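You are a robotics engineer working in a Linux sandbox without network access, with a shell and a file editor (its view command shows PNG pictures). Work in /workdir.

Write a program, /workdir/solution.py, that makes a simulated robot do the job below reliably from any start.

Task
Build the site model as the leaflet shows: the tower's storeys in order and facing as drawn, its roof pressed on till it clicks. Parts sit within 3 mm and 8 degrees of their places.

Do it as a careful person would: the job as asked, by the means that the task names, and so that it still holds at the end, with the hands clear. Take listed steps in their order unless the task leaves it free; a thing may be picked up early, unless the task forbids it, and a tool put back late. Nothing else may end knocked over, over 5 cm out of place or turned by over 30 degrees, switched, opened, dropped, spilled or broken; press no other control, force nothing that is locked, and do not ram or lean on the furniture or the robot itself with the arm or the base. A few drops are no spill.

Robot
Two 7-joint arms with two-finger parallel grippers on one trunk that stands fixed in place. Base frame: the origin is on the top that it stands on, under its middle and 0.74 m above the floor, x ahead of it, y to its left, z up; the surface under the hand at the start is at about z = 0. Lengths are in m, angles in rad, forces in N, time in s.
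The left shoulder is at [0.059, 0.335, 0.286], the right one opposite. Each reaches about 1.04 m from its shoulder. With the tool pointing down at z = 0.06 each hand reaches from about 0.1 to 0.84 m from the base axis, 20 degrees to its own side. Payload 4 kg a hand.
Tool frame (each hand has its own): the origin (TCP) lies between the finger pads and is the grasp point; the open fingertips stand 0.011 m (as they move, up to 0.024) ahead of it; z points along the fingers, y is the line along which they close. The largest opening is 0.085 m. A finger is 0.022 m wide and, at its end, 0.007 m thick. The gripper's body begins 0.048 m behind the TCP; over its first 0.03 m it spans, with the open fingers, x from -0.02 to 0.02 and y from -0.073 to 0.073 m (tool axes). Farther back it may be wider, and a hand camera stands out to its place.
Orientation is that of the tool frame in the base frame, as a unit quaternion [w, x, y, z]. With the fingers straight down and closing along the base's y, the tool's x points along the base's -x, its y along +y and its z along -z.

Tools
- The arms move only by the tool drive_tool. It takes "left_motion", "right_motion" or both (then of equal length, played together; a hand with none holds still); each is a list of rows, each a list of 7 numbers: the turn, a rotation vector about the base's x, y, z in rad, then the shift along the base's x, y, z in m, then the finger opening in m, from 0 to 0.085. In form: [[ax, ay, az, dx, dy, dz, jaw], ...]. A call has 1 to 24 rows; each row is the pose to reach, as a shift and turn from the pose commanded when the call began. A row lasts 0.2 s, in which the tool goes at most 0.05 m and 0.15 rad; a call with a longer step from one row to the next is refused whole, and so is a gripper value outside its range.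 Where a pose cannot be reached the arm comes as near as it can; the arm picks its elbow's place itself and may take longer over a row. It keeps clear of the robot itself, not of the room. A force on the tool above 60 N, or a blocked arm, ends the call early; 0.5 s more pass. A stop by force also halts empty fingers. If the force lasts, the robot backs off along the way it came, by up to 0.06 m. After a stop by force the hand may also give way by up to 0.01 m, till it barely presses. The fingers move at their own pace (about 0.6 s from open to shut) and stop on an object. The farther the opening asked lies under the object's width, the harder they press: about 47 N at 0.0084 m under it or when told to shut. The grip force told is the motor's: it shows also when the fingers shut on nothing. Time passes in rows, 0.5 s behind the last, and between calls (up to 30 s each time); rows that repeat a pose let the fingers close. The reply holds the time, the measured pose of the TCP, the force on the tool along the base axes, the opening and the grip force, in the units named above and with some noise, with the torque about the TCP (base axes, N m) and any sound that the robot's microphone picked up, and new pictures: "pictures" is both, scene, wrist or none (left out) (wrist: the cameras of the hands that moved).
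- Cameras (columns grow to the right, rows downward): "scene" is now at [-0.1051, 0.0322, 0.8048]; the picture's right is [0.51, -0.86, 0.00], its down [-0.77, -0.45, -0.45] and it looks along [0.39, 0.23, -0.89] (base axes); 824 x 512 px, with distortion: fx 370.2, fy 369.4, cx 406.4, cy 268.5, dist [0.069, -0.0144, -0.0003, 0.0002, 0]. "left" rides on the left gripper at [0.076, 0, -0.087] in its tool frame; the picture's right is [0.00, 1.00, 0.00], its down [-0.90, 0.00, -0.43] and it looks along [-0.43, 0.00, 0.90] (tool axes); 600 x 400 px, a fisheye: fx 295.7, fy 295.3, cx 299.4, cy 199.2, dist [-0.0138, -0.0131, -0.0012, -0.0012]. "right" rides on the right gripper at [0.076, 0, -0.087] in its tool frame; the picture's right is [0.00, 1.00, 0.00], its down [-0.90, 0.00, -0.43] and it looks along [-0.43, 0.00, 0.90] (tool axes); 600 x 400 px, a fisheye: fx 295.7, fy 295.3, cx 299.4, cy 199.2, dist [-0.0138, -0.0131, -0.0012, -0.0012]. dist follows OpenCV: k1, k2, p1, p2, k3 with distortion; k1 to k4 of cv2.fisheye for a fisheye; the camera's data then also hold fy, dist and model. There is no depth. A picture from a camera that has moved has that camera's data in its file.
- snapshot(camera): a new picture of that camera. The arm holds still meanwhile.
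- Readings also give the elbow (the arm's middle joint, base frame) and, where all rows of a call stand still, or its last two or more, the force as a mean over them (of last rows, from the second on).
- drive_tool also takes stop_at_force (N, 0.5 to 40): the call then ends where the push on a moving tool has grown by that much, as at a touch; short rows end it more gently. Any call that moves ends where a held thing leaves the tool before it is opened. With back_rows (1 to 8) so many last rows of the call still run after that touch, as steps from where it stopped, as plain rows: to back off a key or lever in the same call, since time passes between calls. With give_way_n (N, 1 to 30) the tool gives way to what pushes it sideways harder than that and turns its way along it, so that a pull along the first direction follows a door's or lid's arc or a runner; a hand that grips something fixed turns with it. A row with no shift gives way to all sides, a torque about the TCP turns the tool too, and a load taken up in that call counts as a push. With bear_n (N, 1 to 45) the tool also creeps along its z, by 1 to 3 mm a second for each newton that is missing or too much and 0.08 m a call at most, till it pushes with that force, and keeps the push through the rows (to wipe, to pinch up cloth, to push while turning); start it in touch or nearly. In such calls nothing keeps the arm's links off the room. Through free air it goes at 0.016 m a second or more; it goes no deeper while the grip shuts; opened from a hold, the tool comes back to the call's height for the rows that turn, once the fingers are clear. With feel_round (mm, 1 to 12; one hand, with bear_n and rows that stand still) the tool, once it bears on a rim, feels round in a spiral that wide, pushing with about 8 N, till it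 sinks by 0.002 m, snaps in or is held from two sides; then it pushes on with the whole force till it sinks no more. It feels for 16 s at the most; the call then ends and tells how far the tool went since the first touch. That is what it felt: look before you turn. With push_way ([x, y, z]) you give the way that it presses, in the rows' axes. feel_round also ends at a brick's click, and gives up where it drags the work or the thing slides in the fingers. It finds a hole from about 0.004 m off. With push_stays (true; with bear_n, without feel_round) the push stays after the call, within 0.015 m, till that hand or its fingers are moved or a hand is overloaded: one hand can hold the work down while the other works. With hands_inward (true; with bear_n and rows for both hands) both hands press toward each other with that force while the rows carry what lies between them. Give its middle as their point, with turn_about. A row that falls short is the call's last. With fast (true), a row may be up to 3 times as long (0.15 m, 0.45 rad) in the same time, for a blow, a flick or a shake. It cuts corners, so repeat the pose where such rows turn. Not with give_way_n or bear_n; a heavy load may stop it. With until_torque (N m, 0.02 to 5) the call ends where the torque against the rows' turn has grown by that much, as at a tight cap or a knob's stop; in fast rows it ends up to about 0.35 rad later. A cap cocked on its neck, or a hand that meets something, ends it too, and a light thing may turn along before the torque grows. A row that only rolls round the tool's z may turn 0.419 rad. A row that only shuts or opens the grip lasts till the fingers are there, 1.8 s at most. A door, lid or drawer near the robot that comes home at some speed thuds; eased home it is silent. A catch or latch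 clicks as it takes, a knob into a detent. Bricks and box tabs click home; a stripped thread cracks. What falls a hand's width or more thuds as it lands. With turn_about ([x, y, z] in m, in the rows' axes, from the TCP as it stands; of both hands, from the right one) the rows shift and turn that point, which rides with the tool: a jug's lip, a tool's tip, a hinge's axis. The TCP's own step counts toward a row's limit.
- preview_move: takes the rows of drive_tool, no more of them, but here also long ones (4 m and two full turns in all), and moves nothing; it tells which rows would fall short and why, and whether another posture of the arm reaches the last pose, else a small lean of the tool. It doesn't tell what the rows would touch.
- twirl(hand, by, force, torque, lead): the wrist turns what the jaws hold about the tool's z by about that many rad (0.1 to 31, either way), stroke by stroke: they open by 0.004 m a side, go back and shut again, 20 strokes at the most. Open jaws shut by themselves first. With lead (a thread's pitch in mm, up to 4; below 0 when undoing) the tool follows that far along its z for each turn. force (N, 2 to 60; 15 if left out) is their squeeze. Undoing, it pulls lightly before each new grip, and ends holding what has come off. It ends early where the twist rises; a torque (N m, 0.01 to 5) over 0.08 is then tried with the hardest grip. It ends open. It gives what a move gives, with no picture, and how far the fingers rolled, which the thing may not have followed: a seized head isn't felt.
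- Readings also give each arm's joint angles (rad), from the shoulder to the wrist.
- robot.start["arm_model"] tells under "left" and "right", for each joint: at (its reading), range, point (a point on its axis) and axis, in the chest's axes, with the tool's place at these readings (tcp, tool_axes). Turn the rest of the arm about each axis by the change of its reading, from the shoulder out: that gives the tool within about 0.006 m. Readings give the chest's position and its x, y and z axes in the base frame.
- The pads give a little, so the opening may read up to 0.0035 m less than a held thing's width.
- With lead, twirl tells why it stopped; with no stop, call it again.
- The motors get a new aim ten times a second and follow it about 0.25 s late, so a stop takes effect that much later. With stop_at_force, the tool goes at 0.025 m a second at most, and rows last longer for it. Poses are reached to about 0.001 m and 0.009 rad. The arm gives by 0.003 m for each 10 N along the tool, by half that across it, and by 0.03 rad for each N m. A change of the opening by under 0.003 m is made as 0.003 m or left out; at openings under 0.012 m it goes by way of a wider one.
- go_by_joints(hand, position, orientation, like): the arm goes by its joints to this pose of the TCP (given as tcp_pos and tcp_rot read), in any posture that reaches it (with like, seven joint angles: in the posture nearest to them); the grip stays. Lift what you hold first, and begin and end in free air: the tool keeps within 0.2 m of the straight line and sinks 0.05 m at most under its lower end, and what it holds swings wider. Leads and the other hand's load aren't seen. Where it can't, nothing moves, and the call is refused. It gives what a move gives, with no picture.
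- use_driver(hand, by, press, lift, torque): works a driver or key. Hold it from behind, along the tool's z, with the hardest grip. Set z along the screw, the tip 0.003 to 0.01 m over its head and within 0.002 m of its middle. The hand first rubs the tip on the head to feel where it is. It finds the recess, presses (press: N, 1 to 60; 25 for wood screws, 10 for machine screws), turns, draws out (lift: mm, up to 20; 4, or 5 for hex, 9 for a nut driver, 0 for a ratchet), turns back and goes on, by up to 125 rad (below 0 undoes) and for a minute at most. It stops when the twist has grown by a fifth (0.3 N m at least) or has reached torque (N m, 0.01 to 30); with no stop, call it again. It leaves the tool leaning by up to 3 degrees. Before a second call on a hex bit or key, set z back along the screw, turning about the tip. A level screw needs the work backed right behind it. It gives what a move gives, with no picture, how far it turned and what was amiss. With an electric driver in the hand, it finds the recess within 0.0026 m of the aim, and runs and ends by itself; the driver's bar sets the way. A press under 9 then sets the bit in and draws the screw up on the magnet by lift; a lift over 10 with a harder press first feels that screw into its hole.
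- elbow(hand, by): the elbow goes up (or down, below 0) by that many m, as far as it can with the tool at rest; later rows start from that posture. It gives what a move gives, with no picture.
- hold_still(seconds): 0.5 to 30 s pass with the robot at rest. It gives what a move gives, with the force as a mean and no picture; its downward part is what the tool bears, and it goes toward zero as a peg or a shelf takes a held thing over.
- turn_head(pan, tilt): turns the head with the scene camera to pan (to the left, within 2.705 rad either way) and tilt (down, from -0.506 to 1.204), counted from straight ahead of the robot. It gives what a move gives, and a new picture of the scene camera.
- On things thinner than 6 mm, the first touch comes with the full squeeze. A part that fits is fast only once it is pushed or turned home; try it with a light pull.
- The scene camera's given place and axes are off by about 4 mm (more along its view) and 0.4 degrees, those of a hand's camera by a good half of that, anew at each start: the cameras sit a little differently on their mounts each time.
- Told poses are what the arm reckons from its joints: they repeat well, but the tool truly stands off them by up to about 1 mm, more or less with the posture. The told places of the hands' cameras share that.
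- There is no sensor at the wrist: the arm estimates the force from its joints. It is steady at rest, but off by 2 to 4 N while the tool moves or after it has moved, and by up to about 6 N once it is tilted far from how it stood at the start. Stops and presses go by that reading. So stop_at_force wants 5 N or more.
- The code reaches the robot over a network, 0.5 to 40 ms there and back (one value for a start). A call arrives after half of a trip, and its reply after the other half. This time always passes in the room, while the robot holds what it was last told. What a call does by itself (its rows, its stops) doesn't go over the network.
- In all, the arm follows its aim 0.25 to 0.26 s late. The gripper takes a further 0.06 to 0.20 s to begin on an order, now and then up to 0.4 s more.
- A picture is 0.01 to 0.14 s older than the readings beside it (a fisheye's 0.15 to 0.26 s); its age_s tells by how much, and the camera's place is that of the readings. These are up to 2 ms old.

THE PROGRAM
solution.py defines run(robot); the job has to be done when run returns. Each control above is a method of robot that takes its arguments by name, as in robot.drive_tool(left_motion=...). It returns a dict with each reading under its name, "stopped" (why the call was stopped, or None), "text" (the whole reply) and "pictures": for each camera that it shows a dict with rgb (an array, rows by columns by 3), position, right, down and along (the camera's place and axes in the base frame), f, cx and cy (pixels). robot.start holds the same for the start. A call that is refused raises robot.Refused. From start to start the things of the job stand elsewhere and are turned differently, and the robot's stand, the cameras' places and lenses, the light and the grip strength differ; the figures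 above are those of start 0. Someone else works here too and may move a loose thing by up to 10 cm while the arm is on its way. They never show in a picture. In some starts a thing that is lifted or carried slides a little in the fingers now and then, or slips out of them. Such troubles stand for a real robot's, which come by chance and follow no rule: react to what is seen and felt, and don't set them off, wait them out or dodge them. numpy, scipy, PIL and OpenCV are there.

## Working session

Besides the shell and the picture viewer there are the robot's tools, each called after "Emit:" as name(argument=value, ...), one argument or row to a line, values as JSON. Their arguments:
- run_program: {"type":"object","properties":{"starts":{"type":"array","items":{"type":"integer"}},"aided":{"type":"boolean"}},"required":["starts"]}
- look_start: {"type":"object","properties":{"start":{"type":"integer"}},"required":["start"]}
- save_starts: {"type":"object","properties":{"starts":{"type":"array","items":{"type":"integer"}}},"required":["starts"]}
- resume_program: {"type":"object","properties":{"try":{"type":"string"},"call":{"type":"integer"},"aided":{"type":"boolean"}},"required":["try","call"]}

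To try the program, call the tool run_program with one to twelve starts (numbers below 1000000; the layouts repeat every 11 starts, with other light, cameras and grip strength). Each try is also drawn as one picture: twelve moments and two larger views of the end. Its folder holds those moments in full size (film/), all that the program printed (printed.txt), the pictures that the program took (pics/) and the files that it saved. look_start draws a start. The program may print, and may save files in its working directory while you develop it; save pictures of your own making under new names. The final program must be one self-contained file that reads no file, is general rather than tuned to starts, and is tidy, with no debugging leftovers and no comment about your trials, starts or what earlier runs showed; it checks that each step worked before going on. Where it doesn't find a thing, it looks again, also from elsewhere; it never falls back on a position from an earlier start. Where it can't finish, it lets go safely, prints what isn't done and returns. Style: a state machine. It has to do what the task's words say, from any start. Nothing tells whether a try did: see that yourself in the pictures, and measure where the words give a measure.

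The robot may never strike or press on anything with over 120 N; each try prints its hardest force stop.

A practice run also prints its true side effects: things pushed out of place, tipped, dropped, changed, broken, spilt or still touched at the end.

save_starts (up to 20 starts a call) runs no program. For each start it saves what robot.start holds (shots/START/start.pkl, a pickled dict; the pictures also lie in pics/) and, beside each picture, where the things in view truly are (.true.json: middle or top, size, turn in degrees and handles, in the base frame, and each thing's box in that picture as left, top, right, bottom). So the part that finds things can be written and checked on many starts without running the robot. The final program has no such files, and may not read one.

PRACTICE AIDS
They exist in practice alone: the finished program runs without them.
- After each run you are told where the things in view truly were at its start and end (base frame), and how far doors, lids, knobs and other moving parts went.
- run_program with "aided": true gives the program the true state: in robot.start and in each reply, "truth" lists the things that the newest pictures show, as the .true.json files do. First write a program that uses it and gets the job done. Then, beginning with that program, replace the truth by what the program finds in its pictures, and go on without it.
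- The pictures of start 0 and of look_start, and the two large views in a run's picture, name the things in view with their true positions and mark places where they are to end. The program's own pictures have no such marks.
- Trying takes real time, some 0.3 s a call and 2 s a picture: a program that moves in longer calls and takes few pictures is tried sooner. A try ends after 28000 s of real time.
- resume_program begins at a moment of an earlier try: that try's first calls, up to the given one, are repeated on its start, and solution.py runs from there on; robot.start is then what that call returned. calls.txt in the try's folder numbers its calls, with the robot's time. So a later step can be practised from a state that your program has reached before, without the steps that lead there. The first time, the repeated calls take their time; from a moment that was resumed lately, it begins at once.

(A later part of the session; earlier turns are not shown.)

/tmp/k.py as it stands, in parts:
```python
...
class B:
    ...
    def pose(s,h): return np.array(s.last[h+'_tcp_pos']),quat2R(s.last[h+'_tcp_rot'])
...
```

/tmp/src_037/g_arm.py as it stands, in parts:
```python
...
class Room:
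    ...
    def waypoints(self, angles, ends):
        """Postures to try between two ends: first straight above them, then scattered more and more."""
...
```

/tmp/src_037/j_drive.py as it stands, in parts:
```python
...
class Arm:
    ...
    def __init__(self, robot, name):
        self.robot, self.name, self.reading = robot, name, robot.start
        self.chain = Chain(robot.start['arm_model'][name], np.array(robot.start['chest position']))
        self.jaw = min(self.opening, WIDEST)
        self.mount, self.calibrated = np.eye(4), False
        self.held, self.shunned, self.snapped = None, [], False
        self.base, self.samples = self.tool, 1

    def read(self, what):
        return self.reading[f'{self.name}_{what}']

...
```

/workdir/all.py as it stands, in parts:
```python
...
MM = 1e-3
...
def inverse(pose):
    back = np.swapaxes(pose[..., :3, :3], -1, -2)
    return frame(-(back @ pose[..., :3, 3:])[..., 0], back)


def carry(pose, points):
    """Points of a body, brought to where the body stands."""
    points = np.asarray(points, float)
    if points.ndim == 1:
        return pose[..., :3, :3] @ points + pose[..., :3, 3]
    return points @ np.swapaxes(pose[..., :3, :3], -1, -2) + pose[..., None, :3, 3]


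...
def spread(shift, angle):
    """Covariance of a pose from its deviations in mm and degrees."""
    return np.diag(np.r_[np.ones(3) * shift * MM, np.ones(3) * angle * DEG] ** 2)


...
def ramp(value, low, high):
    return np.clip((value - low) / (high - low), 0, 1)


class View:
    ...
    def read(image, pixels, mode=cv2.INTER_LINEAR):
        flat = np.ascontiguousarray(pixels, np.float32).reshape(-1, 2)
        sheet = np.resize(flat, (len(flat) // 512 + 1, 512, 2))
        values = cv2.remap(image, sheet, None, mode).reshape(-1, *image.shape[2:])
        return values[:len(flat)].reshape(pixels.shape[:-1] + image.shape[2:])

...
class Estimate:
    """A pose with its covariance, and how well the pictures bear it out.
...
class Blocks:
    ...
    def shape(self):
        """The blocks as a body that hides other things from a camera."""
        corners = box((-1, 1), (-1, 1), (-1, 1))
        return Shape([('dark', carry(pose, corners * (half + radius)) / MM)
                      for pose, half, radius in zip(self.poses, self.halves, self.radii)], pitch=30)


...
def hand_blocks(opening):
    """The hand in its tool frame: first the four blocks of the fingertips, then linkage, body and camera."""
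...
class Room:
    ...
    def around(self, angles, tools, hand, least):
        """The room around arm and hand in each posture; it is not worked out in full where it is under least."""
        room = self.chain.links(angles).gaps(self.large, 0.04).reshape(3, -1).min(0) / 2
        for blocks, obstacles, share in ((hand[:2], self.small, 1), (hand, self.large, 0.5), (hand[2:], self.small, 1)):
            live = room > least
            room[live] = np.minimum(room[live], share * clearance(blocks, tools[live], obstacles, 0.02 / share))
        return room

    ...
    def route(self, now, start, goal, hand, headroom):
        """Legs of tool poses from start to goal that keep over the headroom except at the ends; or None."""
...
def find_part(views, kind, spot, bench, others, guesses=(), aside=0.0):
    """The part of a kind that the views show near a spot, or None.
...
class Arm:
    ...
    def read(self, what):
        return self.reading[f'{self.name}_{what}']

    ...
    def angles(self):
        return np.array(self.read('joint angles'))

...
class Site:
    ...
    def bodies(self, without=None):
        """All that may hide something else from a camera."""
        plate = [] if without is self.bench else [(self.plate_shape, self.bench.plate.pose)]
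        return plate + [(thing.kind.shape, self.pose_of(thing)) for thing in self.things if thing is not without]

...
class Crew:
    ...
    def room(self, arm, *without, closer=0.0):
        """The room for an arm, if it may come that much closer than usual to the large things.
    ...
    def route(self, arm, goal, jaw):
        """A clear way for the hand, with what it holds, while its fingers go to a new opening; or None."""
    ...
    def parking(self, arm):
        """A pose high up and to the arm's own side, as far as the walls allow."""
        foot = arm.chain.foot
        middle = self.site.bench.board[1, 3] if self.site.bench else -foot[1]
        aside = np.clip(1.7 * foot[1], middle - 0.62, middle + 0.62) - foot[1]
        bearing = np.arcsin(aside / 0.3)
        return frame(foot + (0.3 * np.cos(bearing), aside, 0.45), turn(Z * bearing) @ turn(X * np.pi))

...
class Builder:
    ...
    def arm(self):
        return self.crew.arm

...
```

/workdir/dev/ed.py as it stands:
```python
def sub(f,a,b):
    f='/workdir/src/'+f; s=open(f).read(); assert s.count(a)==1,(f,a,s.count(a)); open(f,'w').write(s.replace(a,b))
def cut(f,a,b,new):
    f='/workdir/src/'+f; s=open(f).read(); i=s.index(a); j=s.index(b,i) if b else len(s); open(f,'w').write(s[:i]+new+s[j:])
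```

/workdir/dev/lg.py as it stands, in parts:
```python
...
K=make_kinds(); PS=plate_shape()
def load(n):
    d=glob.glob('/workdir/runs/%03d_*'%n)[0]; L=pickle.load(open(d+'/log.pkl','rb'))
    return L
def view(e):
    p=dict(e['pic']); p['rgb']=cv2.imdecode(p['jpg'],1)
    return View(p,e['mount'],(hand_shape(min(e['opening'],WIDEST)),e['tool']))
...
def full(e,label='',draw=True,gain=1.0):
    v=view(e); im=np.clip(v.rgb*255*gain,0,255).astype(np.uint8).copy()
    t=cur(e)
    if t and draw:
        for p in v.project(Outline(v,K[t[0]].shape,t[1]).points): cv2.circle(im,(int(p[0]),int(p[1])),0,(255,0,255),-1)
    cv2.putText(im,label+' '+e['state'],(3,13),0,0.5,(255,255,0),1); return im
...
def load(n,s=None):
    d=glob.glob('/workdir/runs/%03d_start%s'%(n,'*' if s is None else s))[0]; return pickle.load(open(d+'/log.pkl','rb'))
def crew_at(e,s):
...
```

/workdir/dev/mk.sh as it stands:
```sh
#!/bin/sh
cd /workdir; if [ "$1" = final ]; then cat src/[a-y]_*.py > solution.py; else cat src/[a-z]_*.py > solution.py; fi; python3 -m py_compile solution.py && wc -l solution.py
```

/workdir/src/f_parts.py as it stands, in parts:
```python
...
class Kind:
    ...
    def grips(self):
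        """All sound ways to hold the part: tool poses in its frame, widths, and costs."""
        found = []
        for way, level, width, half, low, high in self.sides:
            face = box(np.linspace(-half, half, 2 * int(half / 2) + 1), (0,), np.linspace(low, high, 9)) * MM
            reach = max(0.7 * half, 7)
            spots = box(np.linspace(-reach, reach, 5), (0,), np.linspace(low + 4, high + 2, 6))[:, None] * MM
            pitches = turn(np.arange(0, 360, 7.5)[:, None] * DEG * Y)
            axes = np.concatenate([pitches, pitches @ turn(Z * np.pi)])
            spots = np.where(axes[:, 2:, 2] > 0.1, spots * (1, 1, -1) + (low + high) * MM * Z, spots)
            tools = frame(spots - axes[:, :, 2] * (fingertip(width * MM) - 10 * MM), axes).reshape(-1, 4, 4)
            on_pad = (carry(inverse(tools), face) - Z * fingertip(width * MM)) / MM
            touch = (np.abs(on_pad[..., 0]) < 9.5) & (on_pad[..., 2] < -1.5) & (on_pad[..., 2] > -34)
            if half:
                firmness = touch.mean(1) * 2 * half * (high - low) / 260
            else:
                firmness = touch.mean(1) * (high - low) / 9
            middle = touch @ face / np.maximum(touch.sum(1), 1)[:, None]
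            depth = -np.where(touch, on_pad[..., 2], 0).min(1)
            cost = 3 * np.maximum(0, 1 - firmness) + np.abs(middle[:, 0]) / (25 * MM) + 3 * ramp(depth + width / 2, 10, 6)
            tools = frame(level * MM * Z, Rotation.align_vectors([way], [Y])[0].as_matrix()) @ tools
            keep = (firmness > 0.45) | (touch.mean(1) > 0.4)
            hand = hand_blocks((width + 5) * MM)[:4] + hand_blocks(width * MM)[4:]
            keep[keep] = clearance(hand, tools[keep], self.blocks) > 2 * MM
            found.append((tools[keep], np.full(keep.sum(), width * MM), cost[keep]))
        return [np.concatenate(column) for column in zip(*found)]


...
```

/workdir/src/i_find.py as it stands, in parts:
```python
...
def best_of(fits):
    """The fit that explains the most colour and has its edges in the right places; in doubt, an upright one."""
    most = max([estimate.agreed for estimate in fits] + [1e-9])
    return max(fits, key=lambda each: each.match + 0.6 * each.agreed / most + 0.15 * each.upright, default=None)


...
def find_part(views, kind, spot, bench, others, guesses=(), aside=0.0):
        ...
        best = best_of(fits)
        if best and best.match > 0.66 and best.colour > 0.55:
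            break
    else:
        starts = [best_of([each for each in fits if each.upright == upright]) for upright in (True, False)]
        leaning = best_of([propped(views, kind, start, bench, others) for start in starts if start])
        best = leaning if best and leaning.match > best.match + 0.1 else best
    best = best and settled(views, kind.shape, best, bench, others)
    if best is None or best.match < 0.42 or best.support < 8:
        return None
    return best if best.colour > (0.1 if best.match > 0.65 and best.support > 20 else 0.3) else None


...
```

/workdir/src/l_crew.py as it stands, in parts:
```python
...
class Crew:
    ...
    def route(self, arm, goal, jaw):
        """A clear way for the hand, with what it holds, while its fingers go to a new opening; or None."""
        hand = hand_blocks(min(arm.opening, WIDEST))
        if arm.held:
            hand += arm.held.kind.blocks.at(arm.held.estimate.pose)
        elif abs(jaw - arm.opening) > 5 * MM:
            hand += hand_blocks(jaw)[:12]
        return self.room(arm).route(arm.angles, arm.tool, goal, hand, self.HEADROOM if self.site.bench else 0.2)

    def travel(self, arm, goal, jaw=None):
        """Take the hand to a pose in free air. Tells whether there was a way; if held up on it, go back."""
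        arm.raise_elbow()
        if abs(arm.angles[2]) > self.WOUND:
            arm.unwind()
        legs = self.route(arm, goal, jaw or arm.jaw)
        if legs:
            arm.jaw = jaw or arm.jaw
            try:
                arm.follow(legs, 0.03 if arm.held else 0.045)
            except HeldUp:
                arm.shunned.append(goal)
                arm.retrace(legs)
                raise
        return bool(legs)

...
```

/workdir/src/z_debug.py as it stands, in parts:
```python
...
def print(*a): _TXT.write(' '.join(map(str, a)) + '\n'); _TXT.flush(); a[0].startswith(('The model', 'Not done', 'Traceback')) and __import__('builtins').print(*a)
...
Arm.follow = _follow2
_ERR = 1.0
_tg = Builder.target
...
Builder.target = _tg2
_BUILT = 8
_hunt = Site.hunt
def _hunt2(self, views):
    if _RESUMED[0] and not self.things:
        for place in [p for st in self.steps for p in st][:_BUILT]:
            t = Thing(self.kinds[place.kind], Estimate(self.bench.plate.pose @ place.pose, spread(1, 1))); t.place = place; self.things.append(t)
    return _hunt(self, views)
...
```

```bash
cd /workdir; python3 - <<'E'
exec(open('dev/ed.py').read())
sub('f_parts.py',"""            depth = -np.where(touch, on_pad[..., 2], 0).min(1)
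            cost = 3 * np.maximum(0, 1 - firmness) + np.abs(middle[:, 0]) / (25 * MM) + 3 * ramp(depth + width / 2, 10, 6)
""","""            overlap = width / 2 - np.where(touch, on_pad[..., 2], 0).min(1)
            cost = 3 * ramp(firmness, 1, 0) + 3 * ramp(overlap, 10, 6) + np.abs(middle[:, 0]) / (25 * MM)
""")
E
sh dev/mk.sh; cat > /tmp/e.py <<'E'
exec(open('/workdir/dev/lg.py').read())
L=load(45,403)
T=[t for t in L[53]['things'] if t[0]=='tree' and not t[2]][0][1]
_b=best_of
def best_of(f):
    r=_b(f); print('   ',['%s m%.2f c%.2f a%.0f up%.2f s%d'%('*' if x is r else '',x.match,x.colour,x.agreed,x.pose[2,2],x.support) for x in f]); return r
_s=settled
def settled(*a):
    r=_s(*a); print('    settled',r.match,r.colour,r.support); return r
for i in [42,62]:
    e=L[i]; v=view(e); C=crew_at(e,403); S=C.site
    th=[t for t in S.things if t.name=='tree' and not t.place]
    others=S.bodies(th[0]) if th else S.bodies()
    g=find_part([v],K['tree'],carry(T,K['tree'].shape.middle),S.bench,others,[Estimate(T,spread(2,3))])
    print(i,g)
E
python3 /tmp/e.py
```

```text
2422 solution.py
    ['* m0.79 c0.25 a28 up-0.66 s37']
    [' m0.79 c0.25 a28 up-0.66 s37', ' m0.75 c0.31 a35 up-0.21 s32', ' m0.64 c0.30 a33 up0.21 s23', ' m0.69 c0.33 a37 up0.00 s27', ' m0.72 c0.23 a26 up-0.80 s34', '* m0.87 c0.31 a36 up-0.64 s39']
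    []
    [' m0.79 c0.25 a28 up-0.66 s37', ' m0.75 c0.31 a35 up-0.21 s32', ' m0.64 c0.30 a33 up0.21 s23', ' m0.69 c0.33 a37 up0.00 s27', ' m0.72 c0.23 a26 up-0.80 s34', '* m0.87 c0.31 a36 up-0.64 s39']
    ['* m0.87 c0.31 a36 up-0.64 s39']
    settled 0.6123347242383002 0.15868229994786104 29.49291892066787
42 None
    [' m0.66 c0.25 a29 up-0.63 s29', '* m0.30 c0.75 a81 up1.00 s1']
    [' m0.66 c0.25 a29 up-0.63 s29', '* m0.30 c0.75 a81 up1.00 s1', ' m0.16 c0.78 a91 up0.37 s2', ' m0.06 c0.81 a94 up-0.21 s1', ' m0.00 c0.80 a92 up-0.31 s0', ' m0.13 c0.78 a91 up0.37 s2', ' m0.06 c0.77 a89 up-0.01 s0']
    ['* m0.30 c0.75 a81 up1.00 s1']
    ['* m0.66 c0.25 a29 up-0.63 s29', ' m0.16 c0.78 a91 up0.37 s2', ' m0.06 c0.81 a94 up-0.21 s1', ' m0.00 c0.80 a92 up-0.31 s0', ' m0.13 c0.78 a91 up0.37 s2', ' m0.06 c0.77 a89 up-0.01 s0']
    ['* m0.30 c0.75 a81 up1.00 s1', ' m0.00 c0.80 a94 up0.83 s0', ' m0.00 c0.80 a94 up0.83 s0', ' m0.00 c0.79 a93 up0.70 s0', ' m0.00 c0.80 a93 up0.73 s0', ' m0.00 c0.80 a93 up0.81 s0', ' m0.00 c0.80 a93 up0.77 s0']
    ['* m0.30 c0.75 a81 up1.00 s1', ' m0.66 c0.25 a29 up-0.63 s29']
    settled 0.2984385833209756 0.7528278258607394 1.2658506453421292
62 None
```

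```bash
cd /workdir; python3 - <<'E'
exec(open('dev/ed.py').read())
sub('i_find.py',"""    most = max([estimate.agreed for estimate in fits] + [1e-9])
""","""    fits = [estimate for estimate in fits if estimate.support > 8]
    most = max([estimate.agreed for estimate in fits] + [1e-9])
""")
sub('i_find.py',"""    if best is None or best.match < 0.42 or best.support < 8:
        return None
    return best if best.colour > (0.1 if best.match > 0.65 and best.support > 20 else 0.3) else None
""","""    if best is None or best.match < 0.42 or best.support < 8:
        return None
    return best if best.colour > (0.1 if best.match > 0.6 and best.support > 20 else 0.3) else None
""")
E
sh dev/mk.sh; cat src/g_arm.py; sed -n '/FORCED/,$p' runs/045_start406/debug.txt | cut -c1-200 | sed -n '14,50p'
```

```text
2423 solution.py


# ------------------------------------------------------------------ the arm

class Chain:
    """The joints of one arm. All postures planned here keep the third joint at zero, elbow up."""

    LOW = np.array([-2.6, -0.7, -0.1, 0.35, -2.2, 0.15, -2.85])
    HIGH = np.array([2.6, 1.6, 0.1, 2.46, 2.2, 1.95, 2.85])

    def __init__(self, model, chest):
        axes, points = np.array(model['axis'], float), np.array(model['point']) + chest
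        tool = frame(np.array(model['tcp']) + chest, Rotation.from_matrix(np.array(model['tool_axes']).T).as_matrix())
        for joint in reversed(range(7)):
            undo = self._about(points[joint], unit(axes[joint]) * -model['at'][joint])
            points[joint:], axes[joint:], tool = carry(undo, points[joint:]), axes[joint:] @ undo[:3, :3].T, undo @ tool
        self.points, self.axes, self.tool = points, unit(axes), tool
        self.foot = points[0] * (1, 1, 0)

    @staticmethod
    def _about(point, vector):
        axes = turn(vector)
        return frame(point - axes @ point, axes)

    def forward(self, angles):
        """Tool poses, and the places of shoulder, elbow and wrist, for rows of joint angles."""
        pose, places = np.eye(4), []
        for joint, (point, axis) in enumerate(zip(self.points, self.axes)):
            pose = pose @ self._about(point, angles[:, joint, None] * axis)
            if joint % 2:
                places.append(carry(pose, point))
        return pose @ self.tool, places

    def solve(self, tools):
        """Joint angles for tool poses, and how far (rad) they stay within the joints' ranges."""
        shoulder, elbow, wrist = self.points[[1, 3, 5]]
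        upper, fore = elbow[2] - shoulder[2], wrist[2] - elbow[2]
        goal = carry(tools @ inverse(self.tool), wrist) - (*self.foot[:2], shoulder[2])
        out, aside = np.hypot(goal[:, 0], goal[:, 1]) + 1e-9, wrist[1] - self.foot[1]
        swing = np.arctan2(goal[:, 1], goal[:, 0]) - np.arcsin(np.clip(aside / out, -1, 1))
        bend = np.arccos(np.clip((out ** 2 + goal[:, 2] ** 2 - upper ** 2 - fore ** 2) / (2 * upper * fore), -1, 1))
        lean = np.arctan2(out, goal[:, 2]) - np.arctan2(fore * np.sin(bend), upper + fore * np.cos(bend))
        forearm = turn(swing[:, None] * Z) @ turn((lean + bend)[:, None] * Y)
        rest = np.swapaxes(forearm, 1, 2) @ tools[:, :3, :3] @ self.tool[:3, :3].T
        angles = np.c_[swing, lean, 0 * lean, bend, np.arctan2(rest[:, 1, 2], rest[:, 0, 2]),
                       np.arccos(np.clip(rest[:, 2, 2], -1, 1)), np.arctan2(rest[:, 2, 1], -rest[:, 2, 0])]
        angles[:, ::2] *= np.sign(self.axes[::2, 2])
        return angles, np.delete(np.minimum(angles - self.LOW, self.HIGH - angles), 2, 1).min(1)

    def links(self, angles):
        """Upper arm, forearm and wrist as blocks: first all upper arms, then all forearms, then all wrists."""
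        shoulder, elbow, wrist = self.forward(angles)[1]
        return Blocks.rod(shoulder, elbow, 0.055) + Blocks.rod(elbow, wrist, 0.055) + Blocks.rod(wrist, wrist, 0.068)

    def pedestal(self):
        shoulder = self.foot + Z * self.points[1, 2]
        return Blocks.rod(self.foot - 0.1 * Z, shoulder, 0.055) + Blocks.rod(shoulder, shoulder, 0.085)


def head_blocks():
    """The mast that bears the head."""
    return (Blocks.rod(-0.1 * Z, 0.035 * Z, 0.06) + Blocks.of((-115, 78), (-36, 36), (82, 118), 10)
            + Blocks.rod(0.1 * Z, np.array([-0.13, 0, 0.85]), 0.032))


class Room:
    """What one arm has to keep clear of: small things that it works among, and large ones that it only passes.

    The large ones are known less well, so the gaps to them count half. Shunned are tool poses that gave trouble.
    """

    def __init__(self, chain, small, large, shunned):
        self.chain, self.small, self.large, self.shunned = chain, small + chain.pedestal(), large, shunned

    def around(self, angles, tools, hand, least):
        """The room around arm and hand in each posture; it is not worked out in full where it is under least."""
        room = self.chain.links(angles).gaps(self.large, 0.04).reshape(3, -1).min(0) / 2
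        for blocks, obstacles, share in ((hand[:2], self.small, 1), (hand, self.large, 0.5), (hand[2:], self.small, 1)):
            live = room > least
            room[live] = np.minimum(room[live], share * clearance(blocks, tools[live], obstacles, 0.02 / share))
        return room

    def wariness(self, tools):
        """What the tool poses cost for being like ones that gave trouble."""
        return sum(4 * ((np.linalg.norm((tools - pose)[:, :3, :3], axis=(1, 2)) < 0.5)
                        & (np.linalg.norm((tools - pose)[:, :3, 3], axis=1) < 0.03)) for pose in self.shunned)

    def check(self, tools, hand, least=0.0):
        """For each tool pose: joint angles, their slack within the ranges, and the room around arm and hand."""
        angles, slack = self.chain.solve(tools)
        room, live = np.full(len(tools), -1.0), slack > 0
        if live.any():
            room[live] = self.around(angles[live], tools[live], hand, least)
        return angles, slack, room

    def route(self, now, start, goal, hand, headroom):
        """Legs of tool poses from start to goal that keep over the headroom except at the ends; or None."""
        ends = np.array([start, goal])
        angles = self.chain.solve(ends)[0]
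        angles[0, 6] += 2 * np.pi * np.round((now[6] - angles[0, 6]) / (2 * np.pi))
        end_room, end_low = self.around(angles, ends, hand, -1), lowest(hand, ends)

        def passable(postures):
            tools = self.chain.forward(postures)[0]
            away = tools[:, None, :3, 3] - ends[:, :3, 3]
            level = np.minimum(headroom, (end_low + 2 * np.linalg.norm(away[..., :2], axis=2)).min(1) - 3 * MM)
            needed = np.minimum(margin, (end_room + 0.15 * np.linalg.norm(away, axis=2)).min(1) - 1.5 * MM)
            return (lowest(hand, tools) > level).all() and (self.around(postures, tools, hand, needed) > needed).all()

        def joined(a, b):
            return passable(sweep(a, b, 0.12)) and passable(sweep(a, b, 0.02))

        waypoints = self.waypoints(angles, ends)
        room = self.around(waypoints, self.chain.forward(waypoints)[0], hand, 0.005)
        for margin in (0.018, 0.012, 0.005):
            way = connect(*angles, waypoints[room > np.minimum(margin, end_room.min())], joined)
            if way:
                legs = [self.chain.forward(sweep(a, b, 0.03)[1:])[0] for a, b in zip(way, way[1:])]
                legs[-1][-1] = goal
                return legs
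        return None

    def waypoints(self, angles, ends):
        """Postures to try between two ends: first straight above them, then scattered more and more."""
        random, count = np.random.default_rng(0), 300
        levels = ends[:, 2, 3].min() + np.arange(0.02, 0.2, 0.02)
        above = [shifted(end, Z * (level - end[2, 3])) for level in levels for end in ends if level > end[2, 3]]
        share = np.clip(random.uniform(-0.6, 1.6, (count, 1)), 0, 1)
        between = self.chain.forward(angles[0] + share * (angles[1] - angles[0]))[0]
        scatter = random.normal((0.3, 0, 0.8, 0, 0, 0), 1, (count, 6)) * np.linspace(0.02, 0.12, count)[:, None]
        scatter[::2, 3:] = 0
        scattered = frame(between[:, :3, 3] + scatter[:, :3], turn(3 * scatter[:, 3:]) @ between[:, :3, :3])
        postures, slack = self.chain.solve(np.concatenate([above, scattered]))
        return postures[slack > 0]


def connect(start, goal, waypoints, joined):
    """Grow a tree from each end until a waypoint joins both; give the way with its needless corners left out."""
    if joined(start, goal):
        return [start, goal]
    trees = [[start]], [[goal]]
    for point in waypoints:
        branches = [min(tree, key=lambda branch: np.linalg.norm(branch[-1] - point)) for tree in trees]
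        reached = [joined(branch[-1], point) for branch in branches]
        if all(reached):
            corners, way = branches[0][1:] + [point] + branches[1][::-1], [start]
            while corners:
                k = next(k for k in reversed(range(len(corners))) if k == 0 or joined(way[-1], corners[k]))
                way, corners = way + [corners[k]], corners[k + 1:]
            return way
        if any(reached):
            k = reached.index(True)
            trees[k].append(branches[k] + [point])
    return None


def sweep(start, goal, step):
    """Postures on the straight way between two, both included."""
    return np.linspace(start, goal, int(np.linalg.norm(goal - start) / step) + 2)


def line(start, goal, step=0.015):
    """Poses on the straight way from start to goal, both included."""
    change = difference(goal, start)
    count = int(max(np.linalg.norm(change[:3]) / step, np.linalg.norm(change[3:]) / 0.06)) + 2
    share = np.linspace(0, 1, count)[:, None]
    return frame(start[:3, 3] + share * change[:3], turn(share * change[3:]) @ start[:3, :3])
[341.3] choose (cpu 4.2) 
    elbow [ 1.1  0.4 -0.5] -> [ 1.3  0.4 -0.3] tool [ 0.  -0.1  0.   0.1  0.1 -0. ] F [0.7, -0.6, -0.9] 
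[341.3] examine (cpu 1.9) green [  25. -253.   17.] up -0.65 m0.82
[357.8] choose (cpu 4.3) >>> green right cost 12.9 w6 tilt -97 STAGE [ 0.31 -0.11  0.02] at [  25. -253.   17.] up -0.65
    elbow [ 2.   0.4 -0.5] -> [ 2.1  0.4 -0.4] tool [-0.1  0.   0.  -0.  -0.1  0. ] F [0.1, 0.9, 0.3] 
[357.8] reach (cpu 3.1) m0.72 c0.56 q [ 1.4  0.7  0.3  2.3 -0.5  1.1 -0.5]
    #50 confirm True [-0.24 -0.18  0.18  0.34  0.23  0.08] m0.67 c0.41
grip: the fingers did not close on the part
    elbow [1.3 0.7 0.4] -> [1.2 0.7 0.2] tool [ 0.2  0.3 -0.5 -0.  -0.  -0.1] F [0.4, -0.3, -1.5] 
[381.5] recover (cpu 5.9) lacking []
[394.4] choose (cpu 2.2) >>> green right cost 4.8 w24 tilt 22 direct at [  23. -277.   22.] up 0.86
    elbow [ 1.8  0.6 -0.6] -> [ 2.1  0.5 -0.2] tool [-0.2  0.5  0.4  0.3  0.  -0.1] F [0.1, 1.3, -0.6] 
[394.4] reach (cpu 1.7) m0.84 c0.64 q [ 1.9  0.8 -0.4  2.2  0.3  1.1 -0. ]
[407.1] choose (cpu 6.5) >>> white left cost 35.3 w58 tilt 7 STAGE [ 0.29 -0.11  0.01] at [  88. -189.   12.] up 1.00
    elbow [ 1.9  0.8 -0.4] -> [ 2.2  0.8 -0.1] tool [ 0.   0.1  0.1  0.   0.1 -0. ] F [0.4, 1.0, 0.2] 
reach: the right arm has no clear way to park
    elbow [ 1.9  0.5 -0.5] -> [ 2.1  0.4 -0.3] tool [ 0.1 -0.1  0.  -0.1  0.1  0.1] F [0.7, 1.0, 0.1] 
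[416.6] recover (cpu 7.0) lacking []
[437.5] choose (cpu 6.7) >>> white left cost 35.3 w58 tilt 7 STAGE [ 0.29 -0.11  0.01] at [  88. -189.   12.] up 1.00
    elbow [ 1.9  0.3 -0.6] -> [ 2.2  0.3 -0.2] tool [ 0.  -0.1  0.   0.   0.   0. ] F [0.7, -0.1, -0.6] 
    elbow [ 1.  -0.6  0.4] -> [ 0.5 -0.5  0.2] tool [ 0.2  0.4 -0.3 -0.1  0.1  0.2] F [1.3, 1.1, 0.1] 
[437.5] reach (cpu 3.1) m0.84 c0.96 q [ 1.4  0.7 -0.   1.6 -0.1  0.8 -1.9]
    #55 confirm True [ 0.13 -0.22 -1.2   0.19 -0.42 -0.04] m0.75 c0.98
[469.2] grip (cpu 0.1) opening 58.0 force 26
[476.4] carry_over (cpu 0.2)  q [ 0.9  0.8 -0.2  1.6  0.   0.9 -1. ]
    feel 6: True [-0.05 -0.87  0.75 -0.23 -0.13 -0.32] F [-1.2, 0.1, 2.1]
[480.8] set_down (cpu 0.1) 
[486.5] choose (cpu 5.8) 
nudge: there is no way to take the tree
[486.5] recover (cpu 1.4) lacking []
[499.2] choose (cpu 2.8) 
    elbow [ 2.2  0.5 -0.4] -> [ 2.3  0.5 -0.1] tool [-0.1  0.   0.1  0.   0.   0. ] F [-0.8, 1.2, 0.1] 
[499.2] examine (cpu 11.0) green [  14. -282.   12.] up -0.02 m0.84
[527.0] choose (cpu 5.9) 
nudge: there is no way to take the tree
    elbow [ 2.2  0.3 -0.4] -> [ 2.2  0.3 -0.4] tool [ 0.   0.  -0.1 -0.  -0.1  0. ] F [1.4, 0.5, -0.4] 
    elbow [ 1.9  0.3 -0.6] -> [ 2.2  0.3 -0.3] tool [-0.4 -0.1  0.  -0.1 -0.1 -0.1] F [0.9, 0.5, 1.2] 
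```

```bash
cd /workdir; cat > /tmp/e.py <<'E'
exec(open('/workdir/dev/lg.py').read())
import time
L=load(45,406)
for i,e in enumerate(L):
    if e['time']<350 or e['arm']!='right': continue
    C=crew_at(e,406); a=C.arm; t=time.time()
    r=C.route(a,C.parking(a),a.jaw)
    R=C.room(a); ang=a.angles[None]
    print(i,e['state'],'%.0f'%e['time'],e['tool'][:3,3].round(3),a.angles.round(1),r and len(r),'%.1fs'%(time.time()-t),'room %.1f'%(1e3*R.around(ang,e['tool'][None],hand_blocks(e['opening']),-1)[0]))
E
python3 /tmp/e.py
```

```text
48 examine 358 [-0.01 -0.23  0.12] [ 2.4  0.4 -0.   2.4  0.1  0.9  0.1] 2 5.2s room 20.0
49 reach 376 [ 0.01 -0.21  0.09] [ 1.2  0.7 -0.   2.3 -0.3  1.  -0.8] 2 0.1s room 20.0
50 grip 380 [ 0.02 -0.24  0.05] [ 1.1  0.9 -0.   2.4 -0.4  0.8 -0.6] 3 0.6s room 5.7
51 recover 394 [-0.03 -0.19  0.15] [ 2.3  0.3 -0.   2.3  0.1  1.  -2.1] 5 1.5s room 15.3
52 reach 407 [ 0.01 -0.25  0.09] [ 2.2  0.8 -0.   2.2  0.1  1.   0.3] None 4.9s room 4.6
53 recover 438 [-0.04 -0.21  0.15] [ 2.4  0.3 -0.   2.3  0.1  1.   2.3] 3 1.8s room 20.0
59 examine 524 [-0.03 -0.26  0.1 ] [ 2.5  0.5 -0.   2.3  0.   0.9 -0.5] None 5.1s room 20.0
60 examine 527 [-0.02 -0.26  0.11] [ 2.5  0.4 -0.   2.4  0.1  0.8  0. ] None 5.0s room 20.0
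61 recover 544 [-0.06 -0.21  0.15] [ 2.3  0.3 -0.   2.3 -0.   1.   2.2] 3 3.5s room 20.0
62 examine 554 [-0.02 -0.25  0.1 ] [ 2.3  0.5 -0.   2.3 -0.   0.9 -0.6] 3 3.8s room 15.3
63 examine 557 [-0.02 -0.26  0.11] [ 2.5  0.4 -0.   2.4  0.1  0.8  0. ] None 4.6s room 20.0
64 recover 572 [-0.07 -0.19  0.13] [ 2.3  0.5 -0.   2.1 -0.   1.2  2.6] None 5.2s room 14.1
65 examine 586 [-0.02 -0.25  0.1 ] [ 2.3  0.5 -0.   2.3 -0.   0.9 -0.6] 3 5.0s room 15.4
66 examine 590 [-0.02 -0.26  0.11] [ 2.5  0.4 -0.   2.4  0.   0.8  0. ] None 5.0s room 20.0
67 recover 604 [-0.07 -0.19  0.13] [ 2.3  0.5 -0.   2.1 -0.   1.2  2.6] None 5.1s room 14.4
68 examine 616 [-0.02 -0.25  0.1 ] [ 2.3  0.5 -0.   2.3 -0.   0.9 -0.6] 3 4.7s room 15.2
69 examine 620 [-0.02 -0.26  0.11] [ 2.6  0.4 -0.   2.4  0.1  0.8  0. ] None 4.9s room 20.0
70 recover 634 [-0.07 -0.19  0.13] [ 2.3  0.5 -0.   2.1 -0.   1.2  2.6] None 5.0s room 13.7
71 examine 644 [-0.02 -0.25  0.1 ] [ 2.3  0.5 -0.   2.3 -0.   0.9 -0.6] 3 4.8s room 15.2
72 examine 648 [-0.02 -0.26  0.11] [ 2.5  0.4 -0.   2.4  0.   0.8  0. ] None 5.0s room 20.0
73 recover 663 [-0.07 -0.19  0.13] [ 2.3  0.5 -0.   2.1 -0.   1.2  2.6] None 5.3s room 14.3
74 examine 674 [-0.02 -0.25  0.1 ] [ 2.3  0.5 -0.   2.3 -0.   0.9 -0.6] 3 4.9s room 15.5
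75 examine 678 [-0.02 -0.26  0.11] [ 2.5  0.4 -0.   2.4  0.   0.8  0. ] None 4.0s room 20.0
76 recover 693 [-0.07 -0.19  0.13] [ 2.3  0.5 -0.   2.1 -0.   1.2  2.6] None 4.0s room 13.8
77 examine 704 [-0.02 -0.25  0.1 ] [ 2.3  0.5 -0.   2.3 -0.   0.9 -0.5] 3 4.2s room 15.4
78 examine 708 [-0.02 -0.26  0.11] [ 2.5  0.4 -0.   2.4  0.   0.8  0. ] None 4.9s room 20.0
79 recover 723 [-0.07 -0.19  0.13] [ 2.3  0.5 -0.   2.1 -0.   1.2  2.6] None 5.1s room 13.8
80 examine 734 [-0.02 -0.25  0.1 ] [ 2.3  0.5 -0.   2.3 -0.   0.9 -0.6] 3 4.9s room 14.9
81 examine 738 [-0.02 -0.26  0.11] [ 2.5  0.4 -0.   2.4  0.   0.8  0. ] None 5.0s room 20.0
```

```bash
cd /workdir; python3 - <<'E'
exec(open('dev/ed.py').read())
sub('g_arm.py',"""    def route(self, now, start, goal, hand, headroom):
""","""    def route(self, now, start, goal, hand, headroom, trail):
""")
sub('g_arm.py',"self.waypoints(angles, ends)","self.waypoints(angles, ends, trail)")
sub('g_arm.py','''    def waypoints(self, angles, ends):
        """Postures to try between two ends: first straight above them, then scattered more and more."""
''','''    def waypoints(self, angles, ends, trail):
        """Postures to try between two ends: straight above them, scattered more and more, and along the trail."""
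''')
sub('g_arm.py',"np.concatenate([above, scattered])","np.concatenate([above, scattered, trail])")
sub('j_drive.py',"""        self.base, self.samples = self.tool, 1

    def read(""","""        self.base, self.samples = self.tool, 1
        self.trail = [self.tool]  # the corners of its last ways, newest first

    def read(""")
sub('l_crew.py',"""        return self.room(arm).route(arm.angles, arm.tool, goal, hand, self.HEADROOM if self.site.bench else 0.2)
""","""        headroom = self.HEADROOM if self.site.bench else 0.2
        return self.room(arm).route(arm.angles, arm.tool, goal, hand, headroom, arm.trail)
""")
sub('l_crew.py',"""            arm.jaw = jaw or arm.jaw
""","""            arm.jaw, arm.trail = jaw or arm.jaw, [leg[-1] for leg in reversed(legs)] + arm.trail[:30]
""")
E
sh dev/mk.sh; cat > /tmp/e.py <<'E'
exec(open('/workdir/dev/lg.py').read())
import time
L=load(45,406); trail=[]; last=None
for i,e in enumerate(L):
    if e['time']<300 or e['arm']!='right' or i>66: continue
    C=crew_at(e,406); a=C.arm
    if last is not None:
        b=crew_at(last,406); b.arm.trail=trail or b.arm.trail; legs=b.route(b.arm,e['tool'],e['opening'])
        trail=([l[-1] for l in reversed(legs)] if legs else [e['tool']])+trail[:30]
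    a.trail=trail or a.trail; last=e; t=time.time()
    r=C.route(a,C.parking(a),a.jaw)
    print(i,e['state'],'%.0f'%e['time'],e['tool'][:3,3].round(3),a.angles.round(1),r and len(r),'%.1fs'%(time.time()-t))
E
python3 /tmp/e.py
```

```text
2425 solution.py
41 recover 308 [ 0.25 -0.27  0.15] [ 0.3  0.3 -0.   2.2 -0.   1.1  2.2] 1 0.0s
42 reach 317 [ 0.22 -0.62  0.11] [-0.6  0.8 -0.   1.8  0.5  1.2  0.4] 1 0.0s
43 grip 321 [ 0.22 -0.62  0.06] [-0.6  0.9 -0.   1.8  0.6  1.2  0.3] 1 0.0s
44 align 331 [ 0.18 -0.28  0.1 ] [ 1.   0.6 -0.   2.3  0.3  1.   0.1] 2 0.1s
45 align 334 [ 0.18 -0.28  0.09] [ 1.   0.7 -0.   2.3  0.3  1.   0.1] 2 0.1s
46 verify 341 [ 0.18 -0.28  0.12] [ 1.   0.6 -0.   2.3  0.3  1.1  0.1] 2 0.1s
47 examine 348 [ 0.04 -0.22  0.12] [ 1.5  0.4 -0.   2.4 -0.1  0.9 -0.1] 1 0.0s
48 examine 358 [-0.01 -0.23  0.12] [ 2.4  0.4 -0.   2.4  0.1  0.9  0.1] 2 5.1s
49 reach 376 [ 0.01 -0.21  0.09] [ 1.2  0.7 -0.   2.3 -0.3  1.  -0.8] 2 0.1s
50 grip 380 [ 0.02 -0.24  0.05] [ 1.1  0.9 -0.   2.4 -0.4  0.8 -0.6] 3 0.6s
51 recover 394 [-0.03 -0.19  0.15] [ 2.3  0.3 -0.   2.3  0.1  1.  -2.1] 5 1.5s
52 reach 407 [ 0.01 -0.25  0.09] [ 2.2  0.8 -0.   2.2  0.1  1.   0.3] 4 3.5s
53 recover 438 [-0.04 -0.21  0.15] [ 2.4  0.3 -0.   2.3  0.1  1.   2.3] 3 1.8s
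59 examine 524 [-0.03 -0.26  0.1 ] [ 2.5  0.5 -0.   2.3  0.   0.9 -0.5] 3 3.6s
60 examine 527 [-0.02 -0.26  0.11] [ 2.5  0.4 -0.   2.4  0.1  0.8  0. ] 3 3.5s
61 recover 544 [-0.06 -0.21  0.15] [ 2.3  0.3 -0.   2.3 -0.   1.   2.2] 3 3.7s
62 examine 554 [-0.02 -0.25  0.1 ] [ 2.3  0.5 -0.   2.3 -0.   0.9 -0.6] 3 3.7s
63 examine 557 [-0.02 -0.26  0.11] [ 2.5  0.4 -0.   2.4  0.1  0.8  0. ] None 5.5s
64 recover 572 [-0.07 -0.19  0.13] [ 2.3  0.5 -0.   2.1 -0.   1.2  2.6] 4 3.7s
65 examine 586 [-0.02 -0.25  0.1 ] [ 2.3  0.5 -0.   2.3 -0.   0.9 -0.6] 3 3.9s
66 examine 590 [-0.02 -0.26  0.11] [ 2.5  0.4 -0.   2.4  0.   0.8  0. ] None 5.7s
```

```bash
cd /workdir; cat runs/045_start400/printed.txt | head; grep -n "FORCED" -A6 runs/045_start400/debug.txt | cut -c1-200
```

```text
Not done: tree, orange storey, white storey, teal storey, white storey, blue storey, roof
68:FORCED SLIP of green at [229. -99.  80.]
69-carry_over: forced
70-    elbow [ 0.8  0.7 -0.6] -> [ 1.   0.6 -0.3] tool [ 0.2 -0.2 -0.2 -0.2 -0.  -0. ] F [0.1, 0.7, -1.6] 
71-[231.2] recover (cpu 0.6) lacking ['tree']
72-[238.9] choose (cpu 0.0) 
73-    elbow [-0.   0.4 -0.8] -> [ 0.1  0.4 -0.6] tool [-1.2  0.   0.  -0.   0.  -0.1] F [-0.2, -0.4, 0.0] 
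74-    elbow [-0.2  0.3 -0.6] -> [ 0.1  0.3 -0.2] tool [-0.1  0.1 -0.1  0.   0.   0. ] F [-0.3, 0.5, -0.8] 
```

View /workdir/runs/045_start400/film.png

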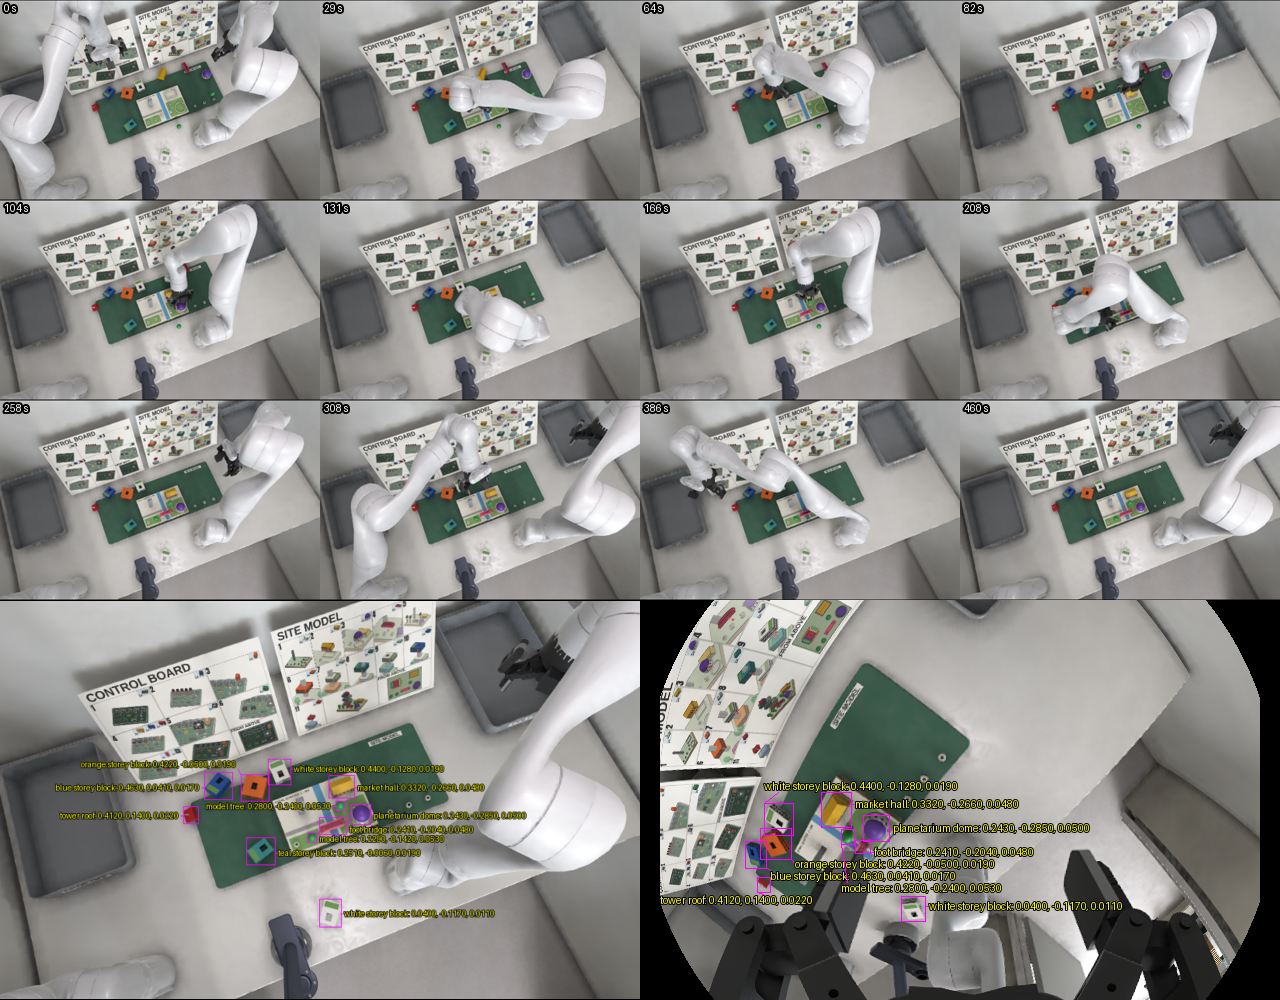

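```bash
cd /workdir; cat > /tmp/e.py <<'E'
exec(open('/workdir/dev/lg.py').read())
L=load(45,400)
ii=[i for i,e in enumerate(L) if e['time']>228][:12]
ims=[full(L[i],'%d %s'%(i,L[i]['arm']),False) for i in ii]
cv2.imwrite('v/a.png',np.vstack([np.hstack(ims[k:k+3]) for k in range(0,12,3)])[...,::-1])
E
python3 /tmp/e.py
```

```text
(no output)
```

View /workdir/v/a.png

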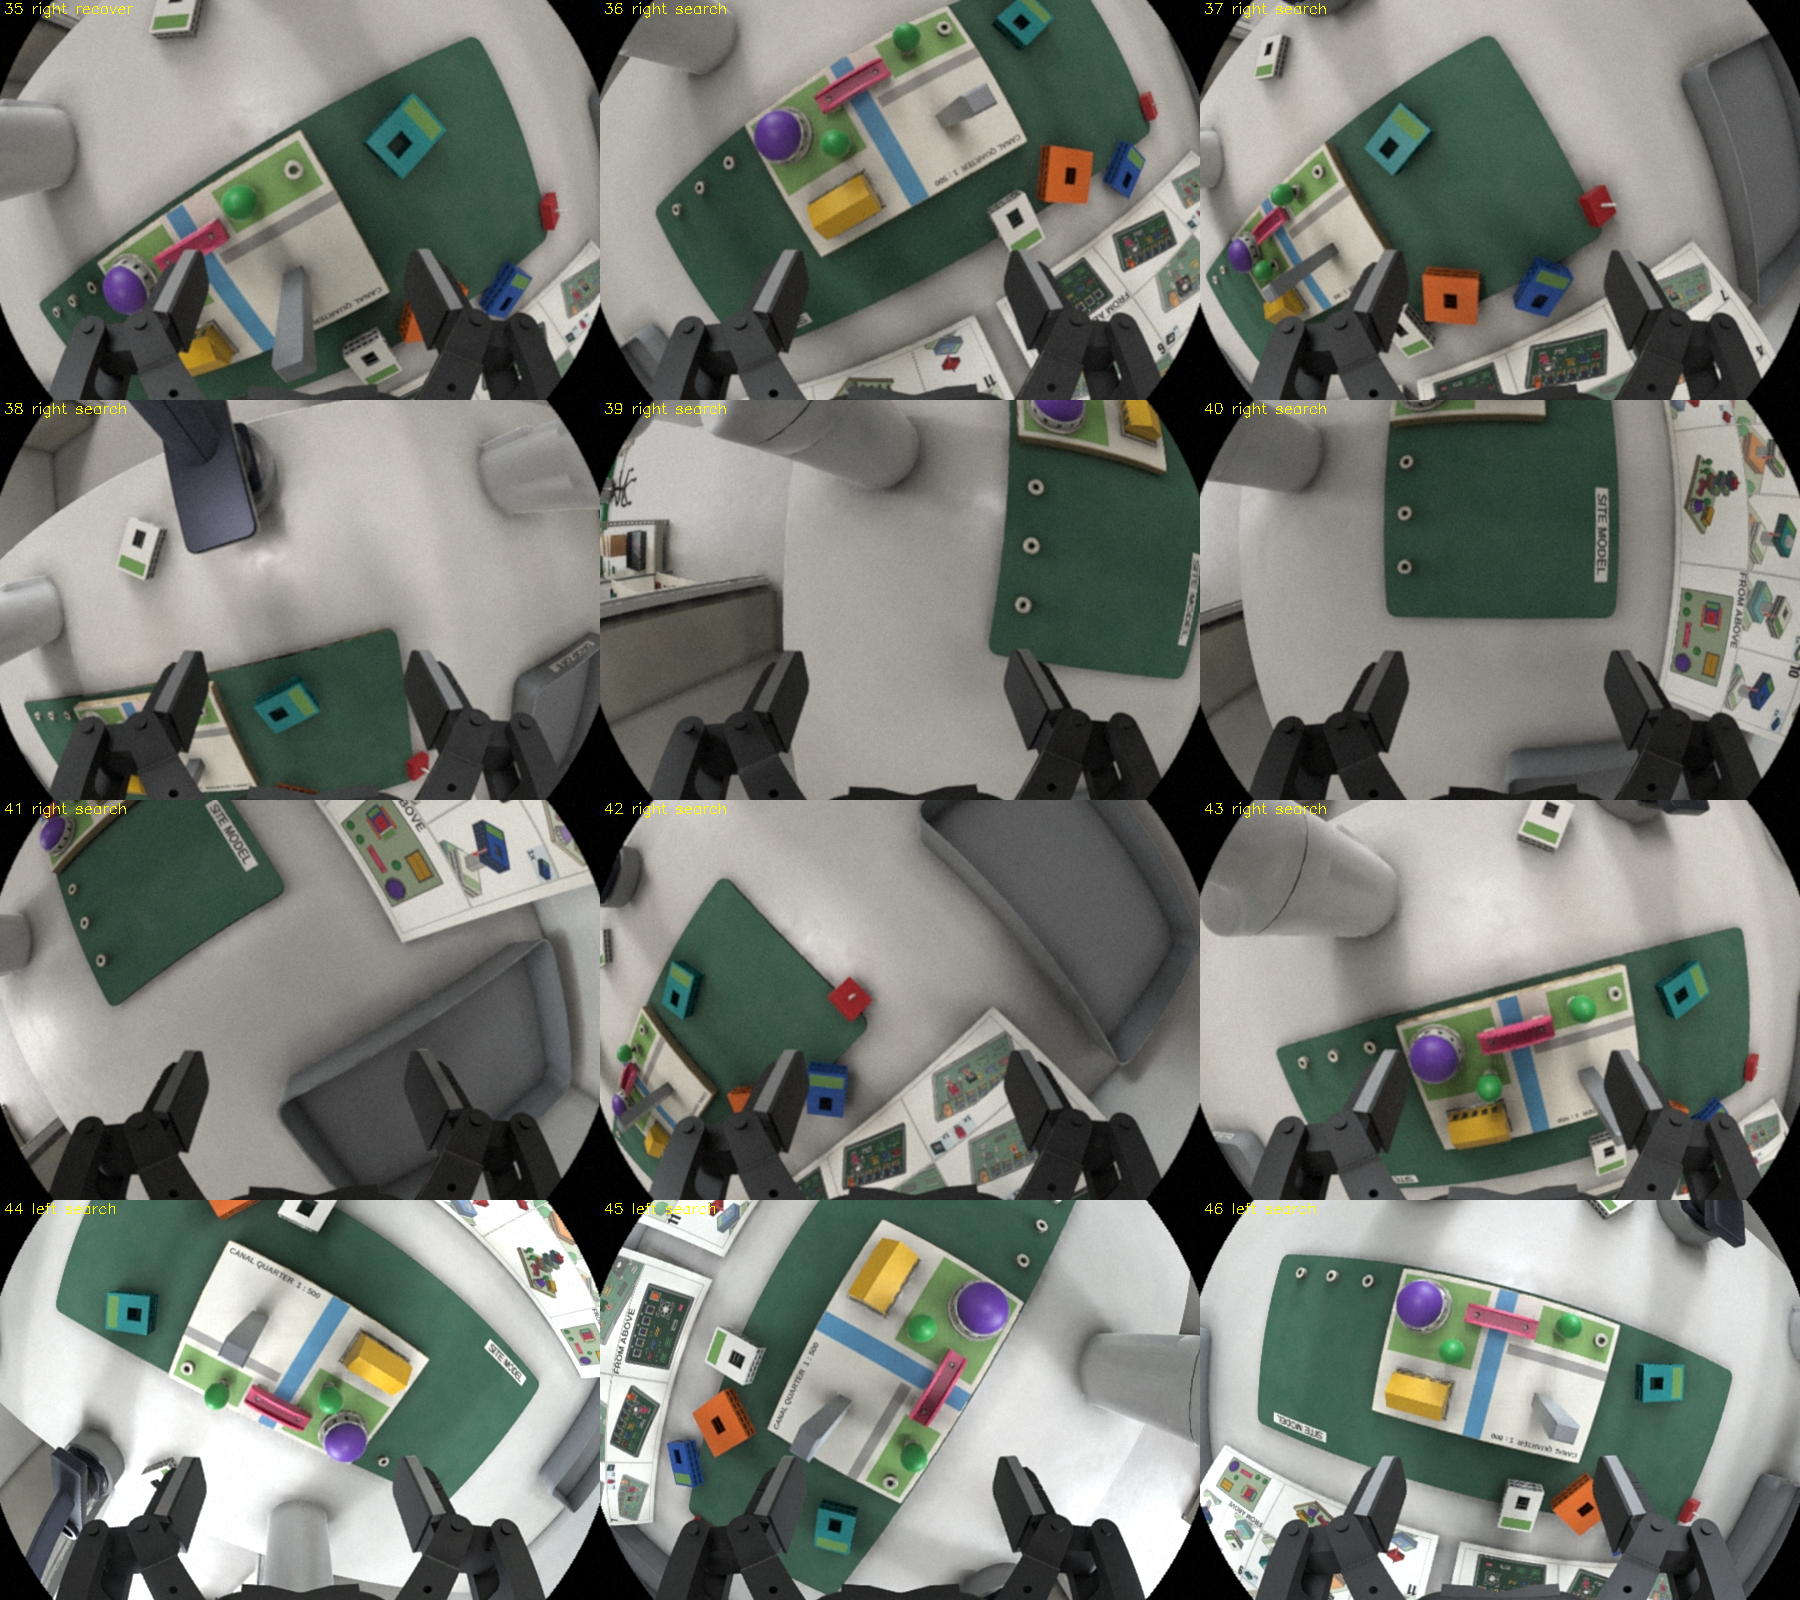

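```bash
cd /workdir; grep -n "^SOCKETS" src/*.py; cat > /tmp/e.py <<'E'
exec(open('/workdir/dev/lg.py').read())
for s,i in ((403,39),(406,47)):
    e=load(45,s)[i]; print(s,e['time'],[(t[0],(carry(inverse(e['plate']),t[1][:3,3])*1e3).round()) for t in e['things'] if t[2]])
E
python3 /tmp/e.py; awk '$2>255 && $2<266' runs/045_start403/calls.txt;  awk '$2>336 && $2<346' runs/045_start406/calls.txt
```

```text
src/b_kit.py:156:SOCKETS, SOCKET_TOP = ((-5.15, -40.3), (-56.6, 58.35), (-56.6, 100.6)), 8.3
403 271.1 [('hall', array([ 46., -66.,   1.])), ('dome', array([-43., -85.,   1.])), ('bridge', array([-46.,  -4.,  10.])), ('tree', array([-57.,  58.,   1.])), ('tree', array([-57., 101.,   1.]))]
406 348.1 [('hall', array([ 46., -66.,   1.])), ('dome', array([-43., -85.,   1.])), ('tree', array([-57.,  58.,   1.])), ('tree', array([ -5., -40.,   1.])), ('bridge', array([-46.,  -4.,  10.]))]
134 256.6 s drive_tool
135 258.7 s drive_tool
136 259.6 s drive_tool
137 260.7 s drive_tool
138 262.4 s drive_tool
139 262.5 s snapshot
181 338.0 s drive_tool
182 339.6 s drive_tool
183 341.3 s drive_tool
184 341.3 s snapshot
```

```bash
cd /workdir; python3 - <<'E'
exec(open('dev/ed.py').read())
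sub('z_debug.py',"for place in [p for st in self.steps for p in st][:_BUILT]:","for place in [[p for st in self.steps for p in st][k] for k in _BUILT(self.bench.plate.pose[1, 3])]:")
sub('z_debug.py',"_BUILT = 8","_BUILT = lambda y: (0, 1, 2, 4, 5) if y > 0 else (0, 1, 2, 3, 4)")
sub('z_debug.py',"_ERR = 1.0","_ERR = 0.0")
E
sh dev/mk.sh
```

```text
2425 solution.py
```

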